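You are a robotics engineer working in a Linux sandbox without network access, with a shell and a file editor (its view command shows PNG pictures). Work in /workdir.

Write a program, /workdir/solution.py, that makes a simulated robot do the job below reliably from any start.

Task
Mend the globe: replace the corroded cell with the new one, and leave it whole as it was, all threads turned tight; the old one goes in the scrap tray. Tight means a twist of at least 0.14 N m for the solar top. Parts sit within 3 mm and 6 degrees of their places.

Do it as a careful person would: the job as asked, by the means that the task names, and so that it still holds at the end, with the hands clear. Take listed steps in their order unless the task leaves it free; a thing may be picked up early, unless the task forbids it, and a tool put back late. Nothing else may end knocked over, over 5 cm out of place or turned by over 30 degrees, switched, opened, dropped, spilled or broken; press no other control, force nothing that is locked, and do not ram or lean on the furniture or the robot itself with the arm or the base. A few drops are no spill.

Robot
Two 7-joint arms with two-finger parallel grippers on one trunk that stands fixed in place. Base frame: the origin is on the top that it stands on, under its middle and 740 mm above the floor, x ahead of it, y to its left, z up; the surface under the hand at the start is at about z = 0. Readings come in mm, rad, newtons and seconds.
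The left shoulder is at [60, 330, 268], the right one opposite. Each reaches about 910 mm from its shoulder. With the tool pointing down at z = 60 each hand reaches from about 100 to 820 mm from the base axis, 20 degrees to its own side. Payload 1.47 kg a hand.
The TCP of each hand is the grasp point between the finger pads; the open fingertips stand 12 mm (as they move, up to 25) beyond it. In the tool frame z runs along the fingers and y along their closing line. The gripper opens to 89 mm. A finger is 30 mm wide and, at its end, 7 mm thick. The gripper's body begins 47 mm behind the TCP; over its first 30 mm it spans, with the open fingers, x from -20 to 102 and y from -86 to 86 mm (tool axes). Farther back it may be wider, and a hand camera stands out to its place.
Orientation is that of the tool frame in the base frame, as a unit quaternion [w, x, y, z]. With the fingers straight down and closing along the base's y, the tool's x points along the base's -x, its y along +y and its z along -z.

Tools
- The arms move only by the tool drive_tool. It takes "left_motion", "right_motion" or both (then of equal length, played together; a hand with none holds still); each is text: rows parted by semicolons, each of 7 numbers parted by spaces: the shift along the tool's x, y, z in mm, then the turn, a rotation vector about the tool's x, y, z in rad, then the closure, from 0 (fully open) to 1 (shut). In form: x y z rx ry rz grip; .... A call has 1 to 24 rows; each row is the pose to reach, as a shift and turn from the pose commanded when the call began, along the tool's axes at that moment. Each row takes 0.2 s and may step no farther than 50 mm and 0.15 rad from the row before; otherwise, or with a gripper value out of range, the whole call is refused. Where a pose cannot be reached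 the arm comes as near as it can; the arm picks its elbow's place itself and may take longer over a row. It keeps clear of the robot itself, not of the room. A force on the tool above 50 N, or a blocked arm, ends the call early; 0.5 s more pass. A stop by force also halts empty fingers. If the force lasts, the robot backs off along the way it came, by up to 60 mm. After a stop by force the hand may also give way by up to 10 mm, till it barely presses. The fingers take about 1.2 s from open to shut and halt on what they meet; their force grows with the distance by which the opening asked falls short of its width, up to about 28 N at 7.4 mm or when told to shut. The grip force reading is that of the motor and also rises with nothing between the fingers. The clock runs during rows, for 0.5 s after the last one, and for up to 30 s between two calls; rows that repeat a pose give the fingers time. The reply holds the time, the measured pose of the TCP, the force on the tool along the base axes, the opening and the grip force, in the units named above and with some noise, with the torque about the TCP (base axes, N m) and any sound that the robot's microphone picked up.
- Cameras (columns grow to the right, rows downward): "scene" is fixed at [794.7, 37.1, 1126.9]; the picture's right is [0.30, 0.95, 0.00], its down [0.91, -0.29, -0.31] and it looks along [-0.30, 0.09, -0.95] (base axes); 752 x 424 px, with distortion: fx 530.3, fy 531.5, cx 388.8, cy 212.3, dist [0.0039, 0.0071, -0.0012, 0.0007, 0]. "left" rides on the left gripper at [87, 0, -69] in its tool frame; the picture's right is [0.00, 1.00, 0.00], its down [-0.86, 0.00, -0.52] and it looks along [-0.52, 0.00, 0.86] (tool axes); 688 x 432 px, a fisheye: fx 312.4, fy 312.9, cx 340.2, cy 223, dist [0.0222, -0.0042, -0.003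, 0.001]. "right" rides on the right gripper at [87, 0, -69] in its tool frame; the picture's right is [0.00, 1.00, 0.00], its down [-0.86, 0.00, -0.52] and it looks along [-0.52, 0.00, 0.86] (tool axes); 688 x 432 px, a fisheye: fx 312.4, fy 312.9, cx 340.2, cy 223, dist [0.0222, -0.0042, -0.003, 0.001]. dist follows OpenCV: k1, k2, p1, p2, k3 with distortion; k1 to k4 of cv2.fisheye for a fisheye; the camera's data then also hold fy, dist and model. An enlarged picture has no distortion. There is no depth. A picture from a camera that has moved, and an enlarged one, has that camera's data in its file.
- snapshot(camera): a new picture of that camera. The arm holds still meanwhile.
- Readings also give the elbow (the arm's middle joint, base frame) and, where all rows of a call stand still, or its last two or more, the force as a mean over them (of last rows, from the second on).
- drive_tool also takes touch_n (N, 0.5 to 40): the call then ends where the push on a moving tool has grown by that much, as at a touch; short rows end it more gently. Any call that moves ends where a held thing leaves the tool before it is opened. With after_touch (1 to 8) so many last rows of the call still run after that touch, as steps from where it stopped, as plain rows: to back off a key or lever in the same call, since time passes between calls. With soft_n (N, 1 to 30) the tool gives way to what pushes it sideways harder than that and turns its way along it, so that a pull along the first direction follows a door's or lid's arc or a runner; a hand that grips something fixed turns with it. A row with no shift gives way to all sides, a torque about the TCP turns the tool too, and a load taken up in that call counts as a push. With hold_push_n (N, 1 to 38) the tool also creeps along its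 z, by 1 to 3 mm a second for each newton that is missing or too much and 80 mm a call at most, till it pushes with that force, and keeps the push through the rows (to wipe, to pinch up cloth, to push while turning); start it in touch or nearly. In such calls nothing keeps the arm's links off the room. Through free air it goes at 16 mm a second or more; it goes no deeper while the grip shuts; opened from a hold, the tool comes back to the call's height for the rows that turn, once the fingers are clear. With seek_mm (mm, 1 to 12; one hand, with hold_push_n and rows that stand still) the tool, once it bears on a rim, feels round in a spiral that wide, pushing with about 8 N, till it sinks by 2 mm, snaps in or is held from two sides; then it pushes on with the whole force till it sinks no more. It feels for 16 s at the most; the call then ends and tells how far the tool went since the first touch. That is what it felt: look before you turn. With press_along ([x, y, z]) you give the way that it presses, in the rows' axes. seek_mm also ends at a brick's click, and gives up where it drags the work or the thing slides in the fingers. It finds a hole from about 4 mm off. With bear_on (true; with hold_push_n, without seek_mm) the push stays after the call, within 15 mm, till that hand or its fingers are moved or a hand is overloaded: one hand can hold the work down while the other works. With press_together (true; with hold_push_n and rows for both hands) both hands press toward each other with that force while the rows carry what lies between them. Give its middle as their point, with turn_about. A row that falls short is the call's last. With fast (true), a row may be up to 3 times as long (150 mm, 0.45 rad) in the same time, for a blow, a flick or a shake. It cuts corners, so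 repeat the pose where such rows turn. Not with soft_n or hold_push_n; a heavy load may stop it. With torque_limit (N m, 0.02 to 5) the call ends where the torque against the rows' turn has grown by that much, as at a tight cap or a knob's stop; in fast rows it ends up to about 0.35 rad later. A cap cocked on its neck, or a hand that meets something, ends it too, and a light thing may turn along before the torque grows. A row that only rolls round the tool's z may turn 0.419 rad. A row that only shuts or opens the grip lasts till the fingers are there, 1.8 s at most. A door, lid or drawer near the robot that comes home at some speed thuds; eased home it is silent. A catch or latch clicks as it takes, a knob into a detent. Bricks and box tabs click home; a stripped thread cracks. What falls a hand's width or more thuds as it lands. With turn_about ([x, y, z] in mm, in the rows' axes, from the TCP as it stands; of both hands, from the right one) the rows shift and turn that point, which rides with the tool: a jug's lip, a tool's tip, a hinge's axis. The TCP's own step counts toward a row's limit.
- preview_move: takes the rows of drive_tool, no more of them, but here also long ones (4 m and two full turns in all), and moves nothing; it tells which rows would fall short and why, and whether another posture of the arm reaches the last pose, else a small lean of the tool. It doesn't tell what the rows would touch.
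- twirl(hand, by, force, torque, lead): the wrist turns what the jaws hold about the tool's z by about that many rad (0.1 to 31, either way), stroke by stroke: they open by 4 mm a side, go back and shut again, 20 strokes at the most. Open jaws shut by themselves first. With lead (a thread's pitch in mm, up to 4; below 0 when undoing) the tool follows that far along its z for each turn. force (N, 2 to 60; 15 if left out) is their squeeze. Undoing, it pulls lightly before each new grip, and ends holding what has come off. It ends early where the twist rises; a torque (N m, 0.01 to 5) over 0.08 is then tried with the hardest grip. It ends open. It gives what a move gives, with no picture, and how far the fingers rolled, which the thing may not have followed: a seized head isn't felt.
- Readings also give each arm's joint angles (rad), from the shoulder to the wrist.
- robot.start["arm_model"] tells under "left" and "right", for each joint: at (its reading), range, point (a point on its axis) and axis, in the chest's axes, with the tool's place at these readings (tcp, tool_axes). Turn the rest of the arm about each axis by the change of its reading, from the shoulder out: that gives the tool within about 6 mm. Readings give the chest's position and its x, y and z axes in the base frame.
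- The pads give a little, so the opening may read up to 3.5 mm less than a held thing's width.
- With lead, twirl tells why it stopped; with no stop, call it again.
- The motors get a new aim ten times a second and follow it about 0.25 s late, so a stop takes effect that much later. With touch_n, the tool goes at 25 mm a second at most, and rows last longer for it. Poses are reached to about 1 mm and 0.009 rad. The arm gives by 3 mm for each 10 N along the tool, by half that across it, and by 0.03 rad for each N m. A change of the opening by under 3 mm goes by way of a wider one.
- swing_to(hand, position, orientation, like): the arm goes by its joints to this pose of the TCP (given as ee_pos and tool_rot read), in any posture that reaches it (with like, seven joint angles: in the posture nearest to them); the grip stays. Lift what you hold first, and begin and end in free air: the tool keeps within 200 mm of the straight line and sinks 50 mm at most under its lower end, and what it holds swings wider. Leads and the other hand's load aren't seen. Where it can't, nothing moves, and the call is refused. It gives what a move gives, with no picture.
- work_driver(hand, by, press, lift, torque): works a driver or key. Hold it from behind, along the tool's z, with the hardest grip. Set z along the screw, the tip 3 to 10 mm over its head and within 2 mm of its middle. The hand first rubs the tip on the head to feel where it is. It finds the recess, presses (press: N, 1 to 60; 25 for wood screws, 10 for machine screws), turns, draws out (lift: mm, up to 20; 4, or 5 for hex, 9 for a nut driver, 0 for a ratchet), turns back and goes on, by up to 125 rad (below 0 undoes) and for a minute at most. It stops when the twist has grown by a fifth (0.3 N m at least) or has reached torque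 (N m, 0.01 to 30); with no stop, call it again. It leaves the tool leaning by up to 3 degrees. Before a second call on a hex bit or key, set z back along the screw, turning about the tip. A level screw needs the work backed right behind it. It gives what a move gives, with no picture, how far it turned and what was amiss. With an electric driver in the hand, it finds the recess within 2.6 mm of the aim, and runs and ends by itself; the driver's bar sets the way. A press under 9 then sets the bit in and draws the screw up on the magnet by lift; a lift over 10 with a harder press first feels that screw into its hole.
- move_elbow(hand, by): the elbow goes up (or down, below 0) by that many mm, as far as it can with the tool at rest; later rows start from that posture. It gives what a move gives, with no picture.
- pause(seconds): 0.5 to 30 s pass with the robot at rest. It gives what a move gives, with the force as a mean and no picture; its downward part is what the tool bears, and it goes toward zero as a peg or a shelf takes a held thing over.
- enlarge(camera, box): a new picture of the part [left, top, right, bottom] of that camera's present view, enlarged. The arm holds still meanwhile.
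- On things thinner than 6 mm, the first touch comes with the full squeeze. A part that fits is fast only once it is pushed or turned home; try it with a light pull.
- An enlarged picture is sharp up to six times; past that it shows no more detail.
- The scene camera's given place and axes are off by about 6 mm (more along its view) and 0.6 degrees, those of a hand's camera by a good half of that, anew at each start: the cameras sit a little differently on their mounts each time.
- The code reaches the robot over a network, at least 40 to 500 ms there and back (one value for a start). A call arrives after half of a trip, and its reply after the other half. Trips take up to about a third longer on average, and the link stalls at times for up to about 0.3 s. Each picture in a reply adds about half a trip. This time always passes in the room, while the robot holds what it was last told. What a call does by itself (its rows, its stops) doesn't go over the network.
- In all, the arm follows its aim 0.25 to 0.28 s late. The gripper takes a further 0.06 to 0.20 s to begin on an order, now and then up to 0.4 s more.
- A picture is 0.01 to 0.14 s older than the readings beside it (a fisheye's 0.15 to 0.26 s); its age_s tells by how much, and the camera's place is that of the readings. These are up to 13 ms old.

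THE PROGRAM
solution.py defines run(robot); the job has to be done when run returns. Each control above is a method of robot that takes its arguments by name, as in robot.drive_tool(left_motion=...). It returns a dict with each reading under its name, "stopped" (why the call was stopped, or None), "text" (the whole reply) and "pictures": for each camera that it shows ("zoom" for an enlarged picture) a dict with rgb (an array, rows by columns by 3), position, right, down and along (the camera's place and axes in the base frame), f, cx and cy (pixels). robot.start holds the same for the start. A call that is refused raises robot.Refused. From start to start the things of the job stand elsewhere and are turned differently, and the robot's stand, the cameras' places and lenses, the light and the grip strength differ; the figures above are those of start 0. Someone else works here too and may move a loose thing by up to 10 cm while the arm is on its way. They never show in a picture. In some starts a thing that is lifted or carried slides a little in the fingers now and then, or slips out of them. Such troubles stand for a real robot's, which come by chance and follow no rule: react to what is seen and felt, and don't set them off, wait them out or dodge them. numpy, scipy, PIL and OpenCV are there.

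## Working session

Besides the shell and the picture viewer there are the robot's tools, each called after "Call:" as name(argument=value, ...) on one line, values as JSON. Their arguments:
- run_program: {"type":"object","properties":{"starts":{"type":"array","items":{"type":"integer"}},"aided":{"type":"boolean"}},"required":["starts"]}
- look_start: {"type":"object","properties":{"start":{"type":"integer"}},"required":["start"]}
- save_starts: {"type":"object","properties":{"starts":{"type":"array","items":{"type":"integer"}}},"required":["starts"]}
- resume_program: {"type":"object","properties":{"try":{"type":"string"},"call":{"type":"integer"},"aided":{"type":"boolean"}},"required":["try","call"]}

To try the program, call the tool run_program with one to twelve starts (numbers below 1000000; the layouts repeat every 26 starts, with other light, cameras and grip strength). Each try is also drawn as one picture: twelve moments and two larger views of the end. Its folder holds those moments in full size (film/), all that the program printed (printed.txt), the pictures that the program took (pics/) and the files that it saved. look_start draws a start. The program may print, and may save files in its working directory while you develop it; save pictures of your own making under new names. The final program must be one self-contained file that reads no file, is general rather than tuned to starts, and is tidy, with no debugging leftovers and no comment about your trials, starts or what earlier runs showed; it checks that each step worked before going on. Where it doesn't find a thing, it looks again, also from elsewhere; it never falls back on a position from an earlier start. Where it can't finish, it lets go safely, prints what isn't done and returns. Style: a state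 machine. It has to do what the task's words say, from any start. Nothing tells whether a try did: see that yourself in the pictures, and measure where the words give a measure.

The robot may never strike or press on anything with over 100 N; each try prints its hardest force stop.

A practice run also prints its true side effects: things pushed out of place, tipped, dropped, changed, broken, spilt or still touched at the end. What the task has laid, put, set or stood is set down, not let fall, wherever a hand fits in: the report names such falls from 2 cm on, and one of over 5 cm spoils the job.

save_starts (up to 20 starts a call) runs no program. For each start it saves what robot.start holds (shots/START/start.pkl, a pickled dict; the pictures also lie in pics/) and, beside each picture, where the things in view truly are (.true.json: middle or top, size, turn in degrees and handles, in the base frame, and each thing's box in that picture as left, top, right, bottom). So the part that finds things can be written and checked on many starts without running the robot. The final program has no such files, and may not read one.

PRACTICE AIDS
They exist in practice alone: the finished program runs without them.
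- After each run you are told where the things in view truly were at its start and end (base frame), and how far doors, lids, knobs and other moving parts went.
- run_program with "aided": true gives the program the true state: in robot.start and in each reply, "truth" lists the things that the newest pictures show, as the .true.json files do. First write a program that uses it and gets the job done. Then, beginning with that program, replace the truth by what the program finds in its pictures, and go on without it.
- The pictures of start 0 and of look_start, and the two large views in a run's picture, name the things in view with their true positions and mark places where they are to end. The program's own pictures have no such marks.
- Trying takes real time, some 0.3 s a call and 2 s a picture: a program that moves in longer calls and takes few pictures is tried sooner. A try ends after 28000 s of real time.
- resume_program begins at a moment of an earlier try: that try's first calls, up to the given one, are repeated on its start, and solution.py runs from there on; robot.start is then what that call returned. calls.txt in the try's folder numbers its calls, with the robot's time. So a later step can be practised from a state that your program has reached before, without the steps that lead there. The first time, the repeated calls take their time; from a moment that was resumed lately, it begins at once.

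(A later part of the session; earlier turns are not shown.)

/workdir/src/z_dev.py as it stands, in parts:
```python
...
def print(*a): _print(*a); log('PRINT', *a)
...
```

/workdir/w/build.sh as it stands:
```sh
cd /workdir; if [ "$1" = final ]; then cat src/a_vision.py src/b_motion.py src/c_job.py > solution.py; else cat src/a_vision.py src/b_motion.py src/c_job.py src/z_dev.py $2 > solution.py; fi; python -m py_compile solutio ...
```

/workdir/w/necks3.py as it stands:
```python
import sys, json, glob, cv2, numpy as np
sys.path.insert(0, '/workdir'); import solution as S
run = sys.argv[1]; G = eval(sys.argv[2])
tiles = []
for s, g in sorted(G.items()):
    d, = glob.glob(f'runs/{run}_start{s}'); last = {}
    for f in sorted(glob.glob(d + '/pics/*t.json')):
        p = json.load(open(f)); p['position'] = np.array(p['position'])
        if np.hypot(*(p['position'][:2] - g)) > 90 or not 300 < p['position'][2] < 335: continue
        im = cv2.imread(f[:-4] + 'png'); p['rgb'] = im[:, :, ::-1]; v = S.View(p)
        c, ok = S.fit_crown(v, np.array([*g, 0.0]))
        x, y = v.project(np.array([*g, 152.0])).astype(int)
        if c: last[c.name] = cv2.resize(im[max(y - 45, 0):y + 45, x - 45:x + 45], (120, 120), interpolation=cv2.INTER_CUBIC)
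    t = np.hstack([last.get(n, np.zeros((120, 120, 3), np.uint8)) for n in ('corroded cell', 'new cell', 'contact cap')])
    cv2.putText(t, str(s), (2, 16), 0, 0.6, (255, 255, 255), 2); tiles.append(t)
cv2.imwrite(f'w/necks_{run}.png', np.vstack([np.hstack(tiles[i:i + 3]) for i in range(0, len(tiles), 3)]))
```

View /workdir/runs/067_start2/film.png

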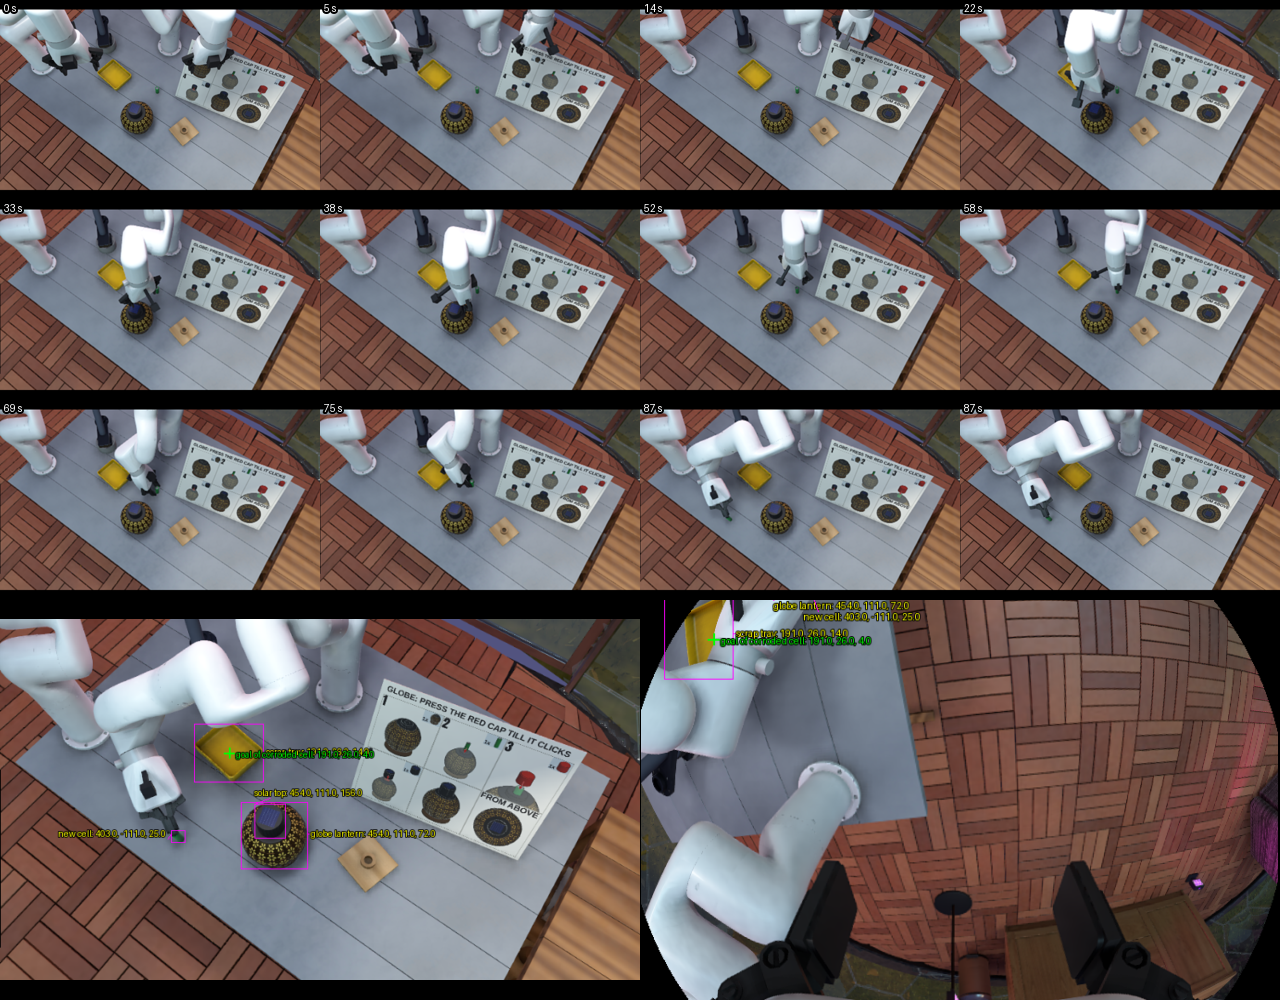

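```bash
cd /workdir && sh w/build.sh final && cp solution.py w/final_068.py && rm -rf src_bak_068 && cp -r src src_bak_068 && awk 'length>120{print FILENAME": "FNR}' solution.py; python - <<'EOF'
import ast,re,collections
s=open('/workdir/solution.py').read(); t=ast.parse(s)
names=set()
for n in ast.walk(t):
    if isinstance(n,(ast.FunctionDef,ast.ClassDef)): names.add(n.name)
for n in t.body:
    if isinstance(n,ast.Assign):
        for x in ast.walk(n.targets[0]):
            if isinstance(x,ast.Name): names.add(x.id)
    if isinstance(n,(ast.Import,ast.ImportFrom)):
        for a in n.names: names.add(a.asname or a.name)
c=collections.Counter(re.findall(r'\w+',s))
print('unused',[n for n in names if c[n]<2])
import builtins
bound=names|set(dir(builtins))|{x.id for x in ast.walk(t) if isinstance(x,ast.Name) and isinstance(x.ctx,ast.Store)}|{x.arg for x in ast.walk(t) if isinstance(x,ast.arg)}|{x.name for x in ast.walk(t) if isinstance(x,ast.ExceptHandler)}
print('undefined',{x.id for x in ast.walk(t) if isinstance(x,ast.Name)}-bound)
EOF
grep -n -i "truth\|open(\|imwrite\|debug\|trial\|TODO" solution.py; grep -n "print(" solution.py
```

```text
1652 solution.py
unused []
undefined set()
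1084:                print(f"{state}: {trouble}")
1087:        print("The globe is mended: new cell in, cap clicked home, top tight, old cell in the tray.")
1223:                print(f"while clearing the hand: {trouble}")
1234:        print("Not finished: " + "; ".join([step for step, done in steps.items() if not done]
```

Call:
run_program(starts=[52001,52002,52003,52005,52007,52008,52011,52013,52016,52018,52020,52023])

```text
start 52001: the program ran to its end; ended at 523 s after 337 calls; force stops 0; side effects: none; picture: runs/068_start52001/film.png
truly, at the start (base frame, mm): globe lantern middle [256.0, 100.0, 72.0], turned 70.0 degrees; new cell middle [358.0, 215.0, 25.0], turned -3.0 degrees; solar top middle [256.0, 100.0, 156.0], turned 70.0 degrees; scrap tray top [143.0, -63.0, 4.0], turned 60.0 degrees; globe lantern leaflet middle [322.0, 526.0, 133.0], turned 59.0 degrees; cell board middle [471.0, 239.0, 12.0], turned 32.0 degrees
truly, at the end (base frame, mm): globe lantern middle [258.0, 99.0, 72.0], turned 66.0 degrees; solar top middle [258.0, 99.0, 156.0], turned -78.0 degrees; corroded cell middle [142.0, -64.0, 29.0], turned 64.0 degrees; scrap tray top [143.0, -63.0, 4.0], turned 60.0 degrees; globe lantern leaflet middle [322.0, 526.0, 133.0], turned 59.0 degrees; cell board middle [471.0, 239.0, 12.0], turned 32.0 degrees
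The globe is mended: new cell in, cap clicked home, top tight, old cell in the tray.

start 52002: the program ran to its end; ended at 463 s after 320 calls; force stops 0; side effects: none; picture: runs/068_start52002/film.png
truly, at the start (base frame, mm): globe lantern middle [454.0, 111.0, 72.0], turned 61.0 degrees; new cell middle [315.0, 222.0, 25.0], turned 38.0 degrees; solar top middle [454.0, 111.0, 156.0], turned 61.0 degrees; scrap tray top [191.0, 26.0, 4.0], turned 37.0 degrees; scrap tray middle [191.0, 26.0, 14.0], turned 37.0 degrees; globe lantern leaflet middle [390.0, 531.0, 133.0], turned 56.0 degrees
truly, at the end (base frame, mm): globe lantern middle [456.0, 112.0, 72.0], turned 59.0 degrees; solar top middle [456.0, 112.0, 156.0], turned -9.0 degrees; corroded cell middle [191.0, 26.0, 29.0], turned 16.0 degrees; scrap tray top [191.0, 25.0, 4.0], turned 37.0 degrees; globe lantern leaflet middle [390.0, 531.0, 133.0], turned 56.0 degrees; cell board middle [533.0, 311.0, 12.0], turned 29.0 degrees
The globe is mended: new cell in, cap clicked home, top tight, old cell in the tray.

start 52003: the program ran to its end; ended at 489 s after 334 calls; force stops 0; side effects: none; picture: runs/068_start52003/film.png
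truly, at the start (base frame, mm): globe lantern middle [307.0, -13.0, 72.0], turned 33.0 degrees; new cell middle [176.0, 88.0, 25.0], turned -97.0 degrees; solar top middle [307.0, -13.0, 156.0], turned 33.0 degrees; scrap tray top [105.0, -108.0, 4.0], turned 63.0 degrees; cell board middle [424.0, 138.0, 12.0], turned 45.0 degrees; globe lantern leaflet middle [377.0, 407.0, 133.0], turned 45.0 degrees
truly, at the end (base frame, mm): globe lantern middle [307.0, -13.0, 72.0], turned 33.0 degrees; new cell middle [306.0, -14.0, 139.0], turned 39.0 degrees; contact cap middle [307.0, -13.0, 157.0], turned -25.0 degrees; solar top middle [307.0, -13.0, 156.0], turned -12.0 degrees; corroded cell middle [104.0, -109.0, 29.0], turned 31.0 degrees; scrap tray top [105.0, -108.0, 4.0], turned 63.0 degrees; globe lantern leaflet middle [377.0, 407.0, 133.0], turned 45.0 degrees
The globe is mended: new cell in, cap clicked home, top tight, old cell in the tray.

start 52005: the program ran to its end; ended at 526 s after 340 calls; force stops 0; side effects: none; picture: runs/068_start52005/film.png
truly, at the start (base frame, mm): globe lantern middle [359.0, 51.0, 72.0], turned 21.0 degrees; new cell middle [403.0, 214.0, 25.0], turned 83.0 degrees; solar top middle [359.0, 51.0, 156.0], turned 21.0 degrees; scrap tray top [171.0, -63.0, 4.0], turned 50.0 degrees; globe lantern leaflet middle [384.0, 474.0, 133.0], turned 46.0 degrees; cell board middle [504.0, 232.0, 12.0], turned 39.0 degrees; scrap tray middle [171.0, -63.0, 14.0], turned 50.0 degrees
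truly, at the end (base frame, mm): globe lantern middle [359.0, 52.0, 72.0], turned 20.0 degrees; new cell middle [360.0, 51.0, 139.0], turned 94.0 degrees; solar top middle [359.0, 52.0, 156.0], turned -6.0 degrees; corroded cell middle [169.0, -62.0, 29.0], turned 30.0 degrees; scrap tray top [171.0, -63.0, 4.0], turned 50.0 degrees; globe lantern leaflet middle [384.0, 474.0, 133.0], turned 46.0 degrees
The globe is mended: new cell in, cap clicked home, top tight, old cell in the tray.

start 52007: the program ran to its end; ended at 578 s after 353 calls; force stops 0; side effects: none; picture: runs/068_start52007/film.png
truly, at the start (base frame, mm): globe lantern middle [245.0, -48.0, 72.0], turned -43.0 degrees; new cell middle [228.0, -190.0, 25.0], turned 167.0 degrees; solar top middle [245.0, -48.0, 156.0], turned -43.0 degrees; scrap tray top [181.0, 169.0, 4.0], turned -107.0 degrees; globe lantern leaflet middle [442.0, -434.0, 133.0], turned -88.0 degrees; scrap tray middle [181.0, 169.0, 14.0], turned -107.0 degrees
truly, at the end (base frame, mm): globe lantern middle [245.0, -49.0, 72.0], turned -43.0 degrees; new cell middle [245.0, -49.0, 139.0], turned -105.0 degrees; contact cap middle [245.0, -49.0, 157.0], turned 4.0 degrees; solar top middle [245.0, -49.0, 156.0], turned -26.0 degrees; corroded cell middle [182.0, 170.0, 29.0], turned -38.0 degrees; scrap tray top [181.0, 169.0, 4.0], turned -107.0 degrees; globe lantern leaflet middle [442.0, -434.0, 133.0], turned -88.0 degrees; cell board middle [201.0, -343.0, 12.0], turned -74.0 degrees
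The globe is mended: new cell in, cap clicked home, top tight, old cell in the tray.

start 52008: the program ran to its end; ended at 513 s after 354 calls; force stops 0; side effects: none; picture: runs/068_start52008/film.png
truly, at the start (base frame, mm): globe lantern middle [160.0, -26.0, 72.0], turned -145.0 degrees; new cell middle [197.0, -219.0, 33.0], turned 113.0 degrees; solar top middle [160.0, -26.0, 156.0], turned -145.0 degrees; scrap tray top [231.0, 216.0, 4.0], turned -62.0 degrees; globe lantern leaflet middle [434.0, -308.0, 133.0], turned -85.0 degrees; cell board middle [230.0, -218.0, 12.0], turned -94.0 degrees; scrap tray middle [231.0, 216.0, 14.0], turned -62.0 degrees
truly, at the end (base frame, mm): globe lantern middle [161.0, -25.0, 72.0], turned -146.0 degrees; new cell middle [161.0, -26.0, 139.0], turned -172.0 degrees; contact cap middle [161.0, -25.0, 157.0], turned -100.0 degrees; solar top middle [161.0, -25.0, 156.0], turned -125.0 degrees; corroded cell middle [233.0, 215.0, 29.0], turned -118.0 degrees; scrap tray top [231.0, 216.0, 4.0], turned -62.0 degrees; globe lantern leaflet middle [434.0, -308.0, 133.0], turned -85.0 degrees; scrap tray middle [231.0, 216.0, 14.0], turned -62.0 degrees; cell board middle [230.0, -218.0, 12.0], turned -94.0 degrees
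The globe is mended: new cell in, cap clicked home, top tight, old cell in the tray.

start 52011: the program ran to its end; ended at 465 s after 328 calls; force stops 0; side effects: none; picture: runs/068_start52011/film.png
truly, at the start (base frame, mm): globe lantern middle [486.0, 36.0, 72.0], turned 30.0 degrees; new cell middle [428.0, 194.0, 25.0], turned -137.0 degrees; solar top middle [486.0, 36.0, 156.0], turned 30.0 degrees; scrap tray top [254.0, -57.0, 4.0], turned 19.0 degrees; scrap tray middle [254.0, -57.0, 14.0], turned 19.0 degrees; cell board middle [559.0, 209.0, 12.0], turned 58.0 degrees; globe lantern leaflet middle [506.0, 508.0, 133.0], turned 31.0 degrees
truly, at the end (base frame, mm): globe lantern middle [487.0, 35.0, 72.0], turned 30.0 degrees; solar top middle [487.0, 35.0, 156.0], turned -32.0 degrees; corroded cell middle [253.0, -56.0, 29.0], turned 2.0 degrees; scrap tray top [254.0, -57.0, 4.0], turned 19.0 degrees; globe lantern leaflet middle [506.0, 508.0, 133.0], turned 31.0 degrees
The globe is mended: new cell in, cap clicked home, top tight, old cell in the tray.

start 52013: the program ran to its end; ended at 505 s after 333 calls; force stops 0; side effects: none; picture: runs/068_start52013/film.png
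truly, at the start (base frame, mm): globe lantern middle [317.0, 28.0, 72.0], turned 32.0 degrees; new cell middle [189.0, 117.0, 25.0], turned 33.0 degrees; solar top middle [317.0, 28.0, 156.0], turned 32.0 degrees; scrap tray top [137.0, -38.0, 4.0], turned 46.0 degrees; globe lantern leaflet middle [380.0, 481.0, 133.0], turned 48.0 degrees; cell board middle [491.0, 260.0, 12.0], turned 26.0 degrees
truly, at the end (base frame, mm): globe lantern middle [317.0, 29.0, 72.0], turned 31.0 degrees; new cell middle [317.0, 29.0, 139.0], turned 167.0 degrees; contact cap middle [317.0, 29.0, 157.0], turned 8.0 degrees; solar top middle [317.0, 29.0, 156.0], turned -31.0 degrees; corroded cell middle [136.0, -36.0, 29.0], turned 17.0 degrees; scrap tray top [137.0, -38.0, 4.0], turned 46.0 degrees; globe lantern leaflet middle [380.0, 481.0, 133.0], turned 48.0 degrees; cell board middle [491.0, 260.0, 12.0], turned 26.0 degrees
The globe is mended: new cell in, cap clicked home, top tight, old cell in the tray.

start 52016: the program ran to its end; ended at 441 s after 306 calls; force stops 0; side effects: none; picture: runs/068_start52016/film.png
truly, at the start (base frame, mm): globe lantern middle [479.0, -53.0, 72.0], turned -48.0 degrees; new cell middle [600.0, 81.0, 25.0], turned -122.0 degrees; solar top middle [479.0, -53.0, 156.0], turned -48.0 degrees; scrap tray top [259.0, -34.0, 4.0], turned -21.0 degrees; scrap tray middle [259.0, -34.0, 14.0], turned -21.0 degrees
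truly, at the end (base frame, mm): globe lantern middle [482.0, -51.0, 72.0], turned -44.0 degrees; solar top middle [482.0, -51.0, 156.0], turned -70.0 degrees; corroded cell middle [261.0, -33.0, 29.0], turned -49.0 degrees; scrap tray top [259.0, -34.0, 4.0], turned -21.0 degrees
The globe is mended: new cell in, cap clicked home, top tight, old cell in the tray.

start 52018: the program ran to its end; ended at 531 s after 351 calls; force stops 0; side effects: none; picture: runs/068_start52018/film.png
truly, at the start (base frame, mm): globe lantern middle [453.0, -30.0, 72.0], turned 43.0 degrees; new cell middle [617.0, 125.0, 25.0], turned -17.0 degrees; solar top middle [453.0, -30.0, 156.0], turned 43.0 degrees; scrap tray top [226.0, -74.0, 4.0], turned 65.0 degrees; cell board middle [543.0, 254.0, 12.0], turned 17.0 degrees; scrap tray middle [226.0, -74.0, 14.0], turned 65.0 degrees
truly, at the end (base frame, mm): globe lantern middle [454.0, -30.0, 72.0], turned 43.0 degrees; contact cap middle [454.0, -30.0, 158.0], turned -43.0 degrees; solar top middle [454.0, -30.0, 156.0], turned -59.0 degrees; corroded cell middle [226.0, -75.0, 29.0], turned 56.0 degrees; scrap tray top [226.0, -74.0, 4.0], turned 65.0 degrees; globe lantern leaflet middle [495.0, 515.0, 133.0], turned 53.0 degrees
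The globe is mended: new cell in, cap clicked home, top tight, old cell in the tray.

start 52020: the program ran to its end; ended at 521 s after 321 calls; force stops 0; side effects: none; picture: runs/068_start52020/film.png
truly, at the start (base frame, mm): globe lantern middle [312.0, 44.0, 72.0], turned -12.0 degrees; new cell middle [350.0, 187.0, 25.0], turned -72.0 degrees; solar top middle [312.0, 44.0, 156.0], turned -12.0 degrees; scrap tray top [144.0, -76.0, 4.0], turned 58.0 degrees; globe lantern leaflet middle [356.0, 483.0, 133.0], turned 52.0 degrees; cell board middle [507.0, 204.0, 12.0], turned 74.0 degrees; scrap tray middle [144.0, -76.0, 14.0], turned 58.0 degrees
truly, at the end (base frame, mm): globe lantern middle [314.0, 44.0, 72.0], turned -11.0 degrees; new cell middle [314.0, 45.0, 139.0], turned -85.0 degrees; solar top middle [314.0, 44.0, 156.0], turned -79.0 degrees; corroded cell middle [144.0, -76.0, 29.0], turned -8.0 degrees; scrap tray top [144.0, -76.0, 4.0], turned 58.0 degrees; globe lantern leaflet middle [356.0, 483.0, 133.0], turned 52.0 degrees
The globe is mended: new cell in, cap clicked home, top tight, old cell in the tray.

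start 52023: the program ran to its end; ended at 509 s after 347 calls; force stops 0; side effects: none; picture: runs/068_start52023/film.png
truly, at the start (base frame, mm): globe lantern middle [328.0, 92.0, 72.0], turned 26.0 degrees; new cell middle [527.0, 142.0, 25.0], turned 173.0 degrees; solar top middle [328.0, 92.0, 156.0], turned 26.0 degrees; scrap tray top [108.0, -95.0, 4.0], turned 48.0 degrees; globe lantern leaflet middle [339.0, 475.0, 133.0], turned 56.0 degrees; cell board middle [456.0, 215.0, 12.0], turned 54.0 degrees
truly, at the end (base frame, mm): globe lantern middle [324.0, 99.0, 72.0], turned 34.0 degrees; new cell middle [324.0, 99.0, 139.0], turned -81.0 degrees; solar top middle [324.0, 99.0, 156.0], turned -106.0 degrees; corroded cell middle [107.0, -97.0, 29.0], turned 34.0 degrees; scrap tray top [108.0, -95.0, 4.0], turned 48.0 degrees; globe lantern leaflet middle [339.0, 475.0, 133.0], turned 56.0 degrees; cell board middle [456.0, 215.0, 12.0], turned 54.0 degrees
press_on_cap: the contact cap slipped out of the hand
The globe is mended: new cell in, cap clicked home, top tight, old cell in the tray.
```

```bash
cd /workdir && timeout 100 python w/necks3.py 068 "{52001:(257,100),52002:(455,111),52003:(307,-13),52005:(359,51),52007:(245,-48),52008:(160,-26),52011:(486,36),52013:(317,28),52016:(480,-52),52018:(453,-30),52020:(313,44),52023:(326,95)}"; cmp solution.py w/final_068.py
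```

```text
(no output)
```

View /workdir/w/necks_068.png

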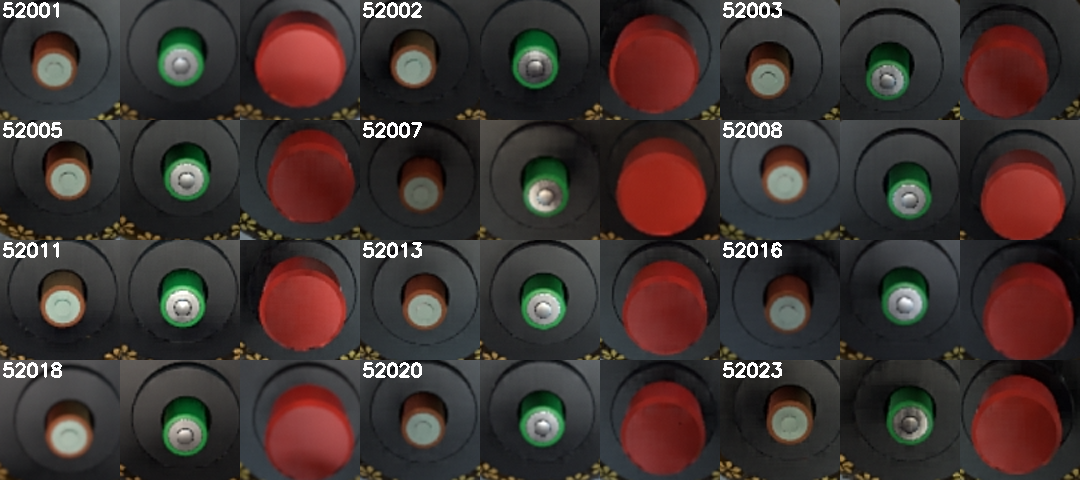

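Call:
run_program(starts=[52000,52004,52006,52009,52010,52012,52014,52017,52019,52021,52022,52025])

```text
start 52000: the program ran to its end; ended at 641 s after 354 calls; force stops 0; side effects: none; picture: runs/069_start52000/film.png
truly, at the start (base frame, mm): globe lantern middle [304.0, 105.0, 72.0], turned 70.0 degrees; new cell middle [600.0, 191.0, 25.0], turned 35.0 degrees; solar top middle [304.0, 105.0, 156.0], turned 70.0 degrees; scrap tray top [212.0, -86.0, 4.0], turned 68.0 degrees; globe lantern leaflet middle [428.0, 511.0, 133.0], turned 46.0 degrees; cell board middle [427.0, 244.0, 12.0], turned 77.0 degrees; scrap tray middle [212.0, -86.0, 14.0], turned 68.0 degrees
truly, at the end (base frame, mm): globe lantern middle [304.0, 105.0, 72.0], turned 68.0 degrees; solar top middle [304.0, 105.0, 156.0], turned -44.0 degrees; corroded cell middle [211.0, -88.0, 29.0], turned 68.0 degrees; scrap tray top [212.0, -86.0, 4.0], turned 68.0 degrees; globe lantern leaflet middle [428.0, 511.0, 133.0], turned 46.0 degrees; cell board middle [427.0, 244.0, 12.0], turned 77.0 degrees
put_in_new_cell: the new cell slipped out of the hand
The globe is mended: new cell in, cap clicked home, top tight, old cell in the tray.

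start 52004: the program ran to its end; ended at 491 s after 333 calls; force stops 0; side effects: none; picture: runs/069_start52004/film.png
truly, at the start (base frame, mm): globe lantern middle [354.0, 65.0, 72.0], turned 0.0 degrees; new cell middle [441.0, 323.0, 25.0], turned -74.0 degrees; solar top middle [354.0, 65.0, 156.0], turned 0.0 degrees; scrap tray top [148.0, -64.0, 4.0], turned 53.0 degrees; cell board middle [464.0, 214.0, 12.0], turned 35.0 degrees; globe lantern leaflet middle [389.0, 498.0, 133.0], turned 39.0 degrees
truly, at the end (base frame, mm): globe lantern middle [354.0, 65.0, 72.0], turned 0.0 degrees; contact cap middle [354.0, 65.0, 157.0], turned -142.0 degrees; solar top middle [354.0, 65.0, 156.0], turned -78.0 degrees; corroded cell middle [147.0, -66.0, 29.0], turned 19.0 degrees; scrap tray top [148.0, -64.0, 4.0], turned 53.0 degrees; globe lantern leaflet middle [389.0, 498.0, 133.0], turned 39.0 degrees
The globe is mended: new cell in, cap clicked home, top tight, old cell in the tray.

start 52006: the program ran to its end; ended at 505 s after 345 calls; force stops 0; side effects: none; picture: runs/069_start52006/film.png
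truly, at the start (base frame, mm): globe lantern middle [116.0, -129.0, 72.0], turned -86.0 degrees; new cell middle [12.0, -141.0, 25.0], turned 171.0 degrees; solar top middle [116.0, -129.0, 156.0], turned -86.0 degrees; scrap tray top [224.0, 172.0, 4.0], turned -115.0 degrees; globe lantern leaflet middle [429.0, -352.0, 133.0], turned -71.0 degrees; cell board middle [180.0, -270.0, 12.0], turned -90.0 degrees
truly, at the end (base frame, mm): globe lantern middle [115.0, -126.0, 72.0], turned -84.0 degrees; contact cap middle [115.0, -126.0, 158.0], turned -126.0 degrees; solar top middle [115.0, -126.0, 156.0], turned -135.0 degrees; corroded cell middle [224.0, 173.0, 29.0], turned -27.0 degrees; scrap tray top [224.0, 172.0, 4.0], turned -115.0 degrees; globe lantern leaflet middle [429.0, -352.0, 133.0], turned -71.0 degrees; cell board middle [180.0, -270.0, 12.0], turned -90.0 degrees
scrap_old_cell: the corroded cell is left for the other hand
The globe is mended: new cell in, cap clicked home, top tight, old cell in the tray.

start 52009: the program ran to its end; ended at 513 s after 326 calls; force stops 0; side effects: none; picture: runs/069_start52009/film.png
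truly, at the start (base frame, mm): globe lantern middle [376.0, 150.0, 72.0], turned 45.0 degrees; new cell middle [502.0, 25.0, 25.0], turned 157.0 degrees; solar top middle [376.0, 150.0, 156.0], turned 45.0 degrees; scrap tray top [245.0, -39.0, 4.0], turned 61.0 degrees; globe lantern leaflet middle [474.0, 509.0, 133.0], turned 30.0 degrees; cell board middle [565.0, 205.0, 12.0], turned 37.0 degrees; scrap tray middle [245.0, -39.0, 14.0], turned 61.0 degrees
truly, at the end (base frame, mm): globe lantern middle [378.0, 150.0, 72.0], turned 45.0 degrees; solar top middle [378.0, 150.0, 156.0], turned -42.0 degrees; corroded cell middle [244.0, -38.0, 29.0], turned 0.0 degrees; scrap tray top [245.0, -39.0, 4.0], turned 61.0 degrees; globe lantern leaflet middle [474.0, 509.0, 133.0], turned 30.0 degrees
The globe is mended: new cell in, cap clicked home, top tight, old cell in the tray.

start 52010: the program ran to its end; ended at 504 s after 343 calls; force stops 0; side effects: none; picture: runs/069_start52010/film.png
truly, at the start (base frame, mm): globe lantern middle [336.0, 95.0, 72.0], turned 98.0 degrees; new cell middle [464.0, 37.0, 25.0], turned 0.0 degrees; solar top middle [336.0, 95.0, 156.0], turned 98.0 degrees; scrap tray top [246.0, -89.0, 4.0], turned 48.0 degrees; globe lantern leaflet middle [462.0, 494.0, 133.0], turned 52.0 degrees; cell board middle [506.0, 239.0, 12.0], turned 32.0 degrees
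truly, at the end (base frame, mm): globe lantern middle [334.0, 95.0, 72.0], turned 103.0 degrees; solar top middle [334.0, 95.0, 156.0], turned 43.0 degrees; corroded cell middle [248.0, -87.0, 29.0], turned 72.0 degrees; scrap tray top [246.0, -89.0, 4.0], turned 48.0 degrees; globe lantern leaflet middle [462.0, 494.0, 133.0], turned 52.0 degrees
The globe is mended: new cell in, cap clicked home, top tight, old cell in the tray.

start 52012: the program ran to its end; ended at 508 s after 330 calls; force stops 0; side effects: none; picture: runs/069_start52012/film.png
truly, at the start (base frame, mm): globe lantern middle [284.0, 69.0, 72.0], turned 25.0 degrees; new cell middle [411.0, 195.0, 33.0], turned -123.0 degrees; solar top middle [284.0, 69.0, 156.0], turned 25.0 degrees; scrap tray top [129.0, -61.0, 4.0], turned 54.0 degrees; globe lantern leaflet middle [365.0, 488.0, 133.0], turned 55.0 degrees; cell board middle [423.0, 239.0, 12.0], turned 40.0 degrees; scrap tray middle [129.0, -61.0, 14.0], turned 54.0 degrees
truly, at the end (base frame, mm): globe lantern middle [284.0, 69.0, 72.0], turned 24.0 degrees; new cell middle [284.0, 69.0, 139.0], turned -108.0 degrees; solar top middle [284.0, 69.0, 156.0], turned -27.0 degrees; corroded cell middle [127.0, -61.0, 29.0], turned 40.0 degrees; scrap tray top [129.0, -61.0, 4.0], turned 54.0 degrees; globe lantern leaflet middle [365.0, 488.0, 133.0], turned 55.0 degrees; cell board middle [423.0, 239.0, 12.0], turned 40.0 degrees
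The globe is mended: new cell in, cap clicked home, top tight, old cell in the tray.

start 52014: the program ran to its end; ended at 609 s after 363 calls; force stops 0; side effects: none; picture: runs/069_start52014/film.png
truly, at the start (base frame, mm): globe lantern middle [155.0, 153.0, 72.0], turned 107.0 degrees; new cell middle [317.0, 116.0, 25.0], turned 49.0 degrees; solar top middle [155.0, 153.0, 156.0], turned 107.0 degrees; scrap tray top [116.0, -87.0, 4.0], turned 50.0 degrees; globe lantern leaflet middle [322.0, 504.0, 133.0], turned 58.0 degrees; cell board middle [407.0, 194.0, 12.0], turned 44.0 degrees
truly, at the end (base frame, mm): globe lantern middle [157.0, 152.0, 72.0], turned 108.0 degrees; solar top middle [157.0, 152.0, 156.0], turned 82.0 degrees; corroded cell middle [115.0, -86.0, 29.0], turned 129.0 degrees; scrap tray top [116.0, -87.0, 4.0], turned 50.0 degrees; globe lantern leaflet middle [322.0, 504.0, 133.0], turned 58.0 degrees; cell board middle [407.0, 194.0, 12.0], turned 44.0 degrees
scrap_old_cell: the corroded cell is left for the other hand
The globe is mended: new cell in, cap clicked home, top tight, old cell in the tray.

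start 52017: the program ran to its end; ended at 453 s after 321 calls; force stops 0; side effects: none; picture: runs/069_start52017/film.png
truly, at the start (base frame, mm): globe lantern middle [267.0, -1.0, 72.0], turned 68.0 degrees; new cell middle [441.0, 143.0, 33.0], turned 131.0 degrees; solar top middle [267.0, -1.0, 156.0], turned 68.0 degrees; scrap tray top [99.0, -114.0, 4.0], turned 34.0 degrees; cell board middle [398.0, 162.0, 12.0], turned 44.0 degrees; globe lantern leaflet middle [369.0, 409.0, 133.0], turned 38.0 degrees; scrap tray middle [99.0, -114.0, 14.0], turned 34.0 degrees
truly, at the end (base frame, mm): globe lantern middle [268.0, 0.0, 72.0], turned 66.0 degrees; new cell middle [268.0, 0.0, 139.0], turned 137.0 degrees; solar top middle [268.0, 0.0, 156.0], turned 16.0 degrees; corroded cell middle [98.0, -113.0, 29.0], turned 83.0 degrees; scrap tray top [99.0, -114.0, 4.0], turned 34.0 degrees; globe lantern leaflet middle [369.0, 409.0, 133.0], turned 38.0 degrees
The globe is mended: new cell in, cap clicked home, top tight, old cell in the tray.

start 52019: the program ran to its end; ended at 463 s after 318 calls; force stops 0; side effects: none; picture: runs/069_start52019/film.png
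truly, at the start (base frame, mm): globe lantern middle [358.0, 172.0, 72.0], turned 48.0 degrees; new cell middle [415.0, 22.0, 25.0], turned 175.0 degrees; solar top middle [358.0, 172.0, 156.0], turned 48.0 degrees; scrap tray top [229.0, -24.0, 4.0], turned 69.0 degrees; globe lantern leaflet middle [485.0, 513.0, 133.0], turned 42.0 degrees; cell board middle [587.0, 208.0, 12.0], turned 27.0 degrees; scrap tray middle [229.0, -24.0, 14.0], turned 69.0 degrees
truly, at the end (base frame, mm): globe lantern middle [359.0, 171.0, 72.0], turned 48.0 degrees; solar top middle [359.0, 171.0, 156.0], turned 5.0 degrees; corroded cell middle [230.0, -24.0, 29.0], turned 4.0 degrees; scrap tray top [229.0, -24.0, 4.0], turned 69.0 degrees; globe lantern leaflet middle [485.0, 513.0, 133.0], turned 42.0 degrees
The globe is mended: new cell in, cap clicked home, top tight, old cell in the tray.

start 52021: the program ran to its end; ended at 541 s after 326 calls; force stops 0; side effects: none; picture: runs/069_start52021/film.png
truly, at the start (base frame, mm): globe lantern middle [508.0, -191.0, 72.0], turned -36.0 degrees; new cell middle [560.0, -29.0, 25.0], turned -180.0 degrees; solar top middle [508.0, -191.0, 156.0], turned -36.0 degrees; scrap tray top [277.0, -27.0, 4.0], turned -33.0 degrees; scrap tray middle [277.0, -27.0, 14.0], turned -33.0 degrees
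truly, at the end (base frame, mm): globe lantern middle [510.0, -191.0, 72.0], turned -36.0 degrees; solar top middle [510.0, -191.0, 156.0], turned -64.0 degrees; corroded cell middle [278.0, -28.0, 29.0], turned -12.0 degrees; scrap tray top [277.0, -27.0, 4.0], turned -33.0 degrees
The globe is mended: new cell in, cap clicked home, top tight, old cell in the tray.

start 52022: the program ran to its end; ended at 482 s after 340 calls; force stops 0; side effects: none; picture: runs/069_start52022/film.png
truly, at the start (base frame, mm): globe lantern middle [442.0, 32.0, 72.0], turned 26.0 degrees; new cell middle [627.0, -70.0, 25.0], turned -47.0 degrees; solar top middle [442.0, 32.0, 156.0], turned 26.0 degrees; scrap tray top [240.0, -113.0, 4.0], turned 0.0 degrees; scrap tray middle [240.0, -113.0, 14.0], turned 0.0 degrees
truly, at the end (base frame, mm): globe lantern middle [442.0, 32.0, 72.0], turned 26.0 degrees; solar top middle [442.0, 32.0, 156.0], turned 13.0 degrees; corroded cell middle [238.0, -109.0, 29.0], turned 34.0 degrees; scrap tray top [240.0, -112.0, 4.0], turned 0.0 degrees
The globe is mended: new cell in, cap clicked home, top tight, old cell in the tray.

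start 52025: the program ran to its end; ended at 502 s after 329 calls; force stops 0; side effects: none; picture: runs/069_start52025/film.png
truly, at the start (base frame, mm): globe lantern middle [246.0, 41.0, 72.0], turned 58.0 degrees; new cell middle [386.0, 192.0, 33.0], turned 39.0 degrees; solar top middle [246.0, 41.0, 156.0], turned 58.0 degrees; scrap tray top [84.0, -125.0, 4.0], turned 19.0 degrees; globe lantern leaflet middle [337.0, 477.0, 133.0], turned 41.0 degrees; cell board middle [387.0, 231.0, 12.0], turned 40.0 degrees; scrap tray middle [84.0, -125.0, 14.0], turned 19.0 degrees
truly, at the end (base frame, mm): globe lantern middle [250.0, 41.0, 72.0], turned 61.0 degrees; new cell middle [251.0, 41.0, 139.0], turned 60.0 degrees; solar top middle [250.0, 41.0, 156.0], turned 2.0 degrees; corroded cell middle [85.0, -126.0, 29.0], turned 73.0 degrees; scrap tray top [84.0, -124.0, 4.0], turned 19.0 degrees; globe lantern leaflet middle [337.0, 477.0, 133.0], turned 41.0 degrees; cell board middle [387.0, 231.0, 12.0], turned 40.0 degrees
The globe is mended: new cell in, cap clicked home, top tight, old cell in the tray.
```

```bash
cd /workdir && timeout 100 python w/necks3.py 069 "{52000:(304,105),52004:(354,65),52006:(116,-128),52009:(377,150),52010:(335,95),52012:(284,69),52014:(156,153),52017:(267,-1),52019:(358,172),52021:(509,-191),52022:(442,32),52025:(248,41)}"; cmp solution.py w/final_068.py && echo same
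```

```text
same
```

View /workdir/w/necks_069.png

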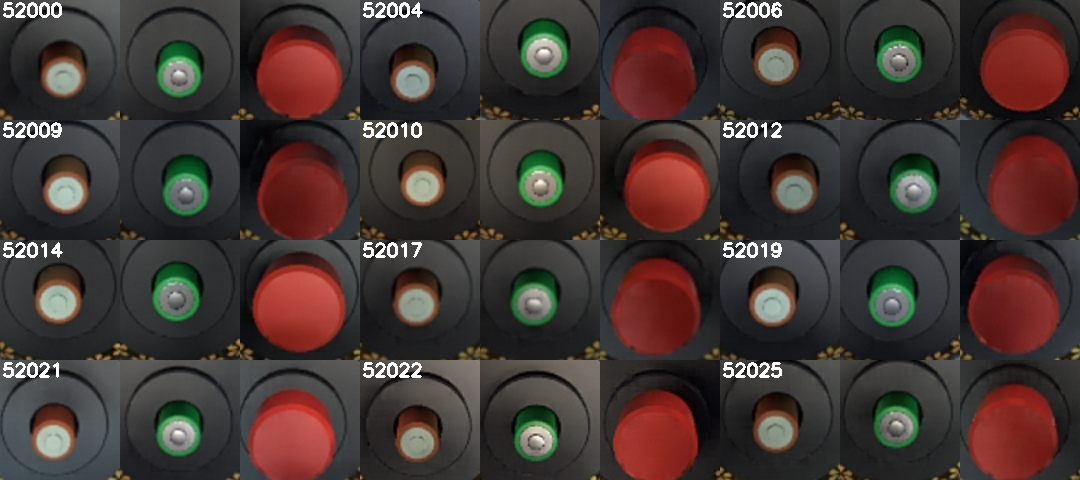

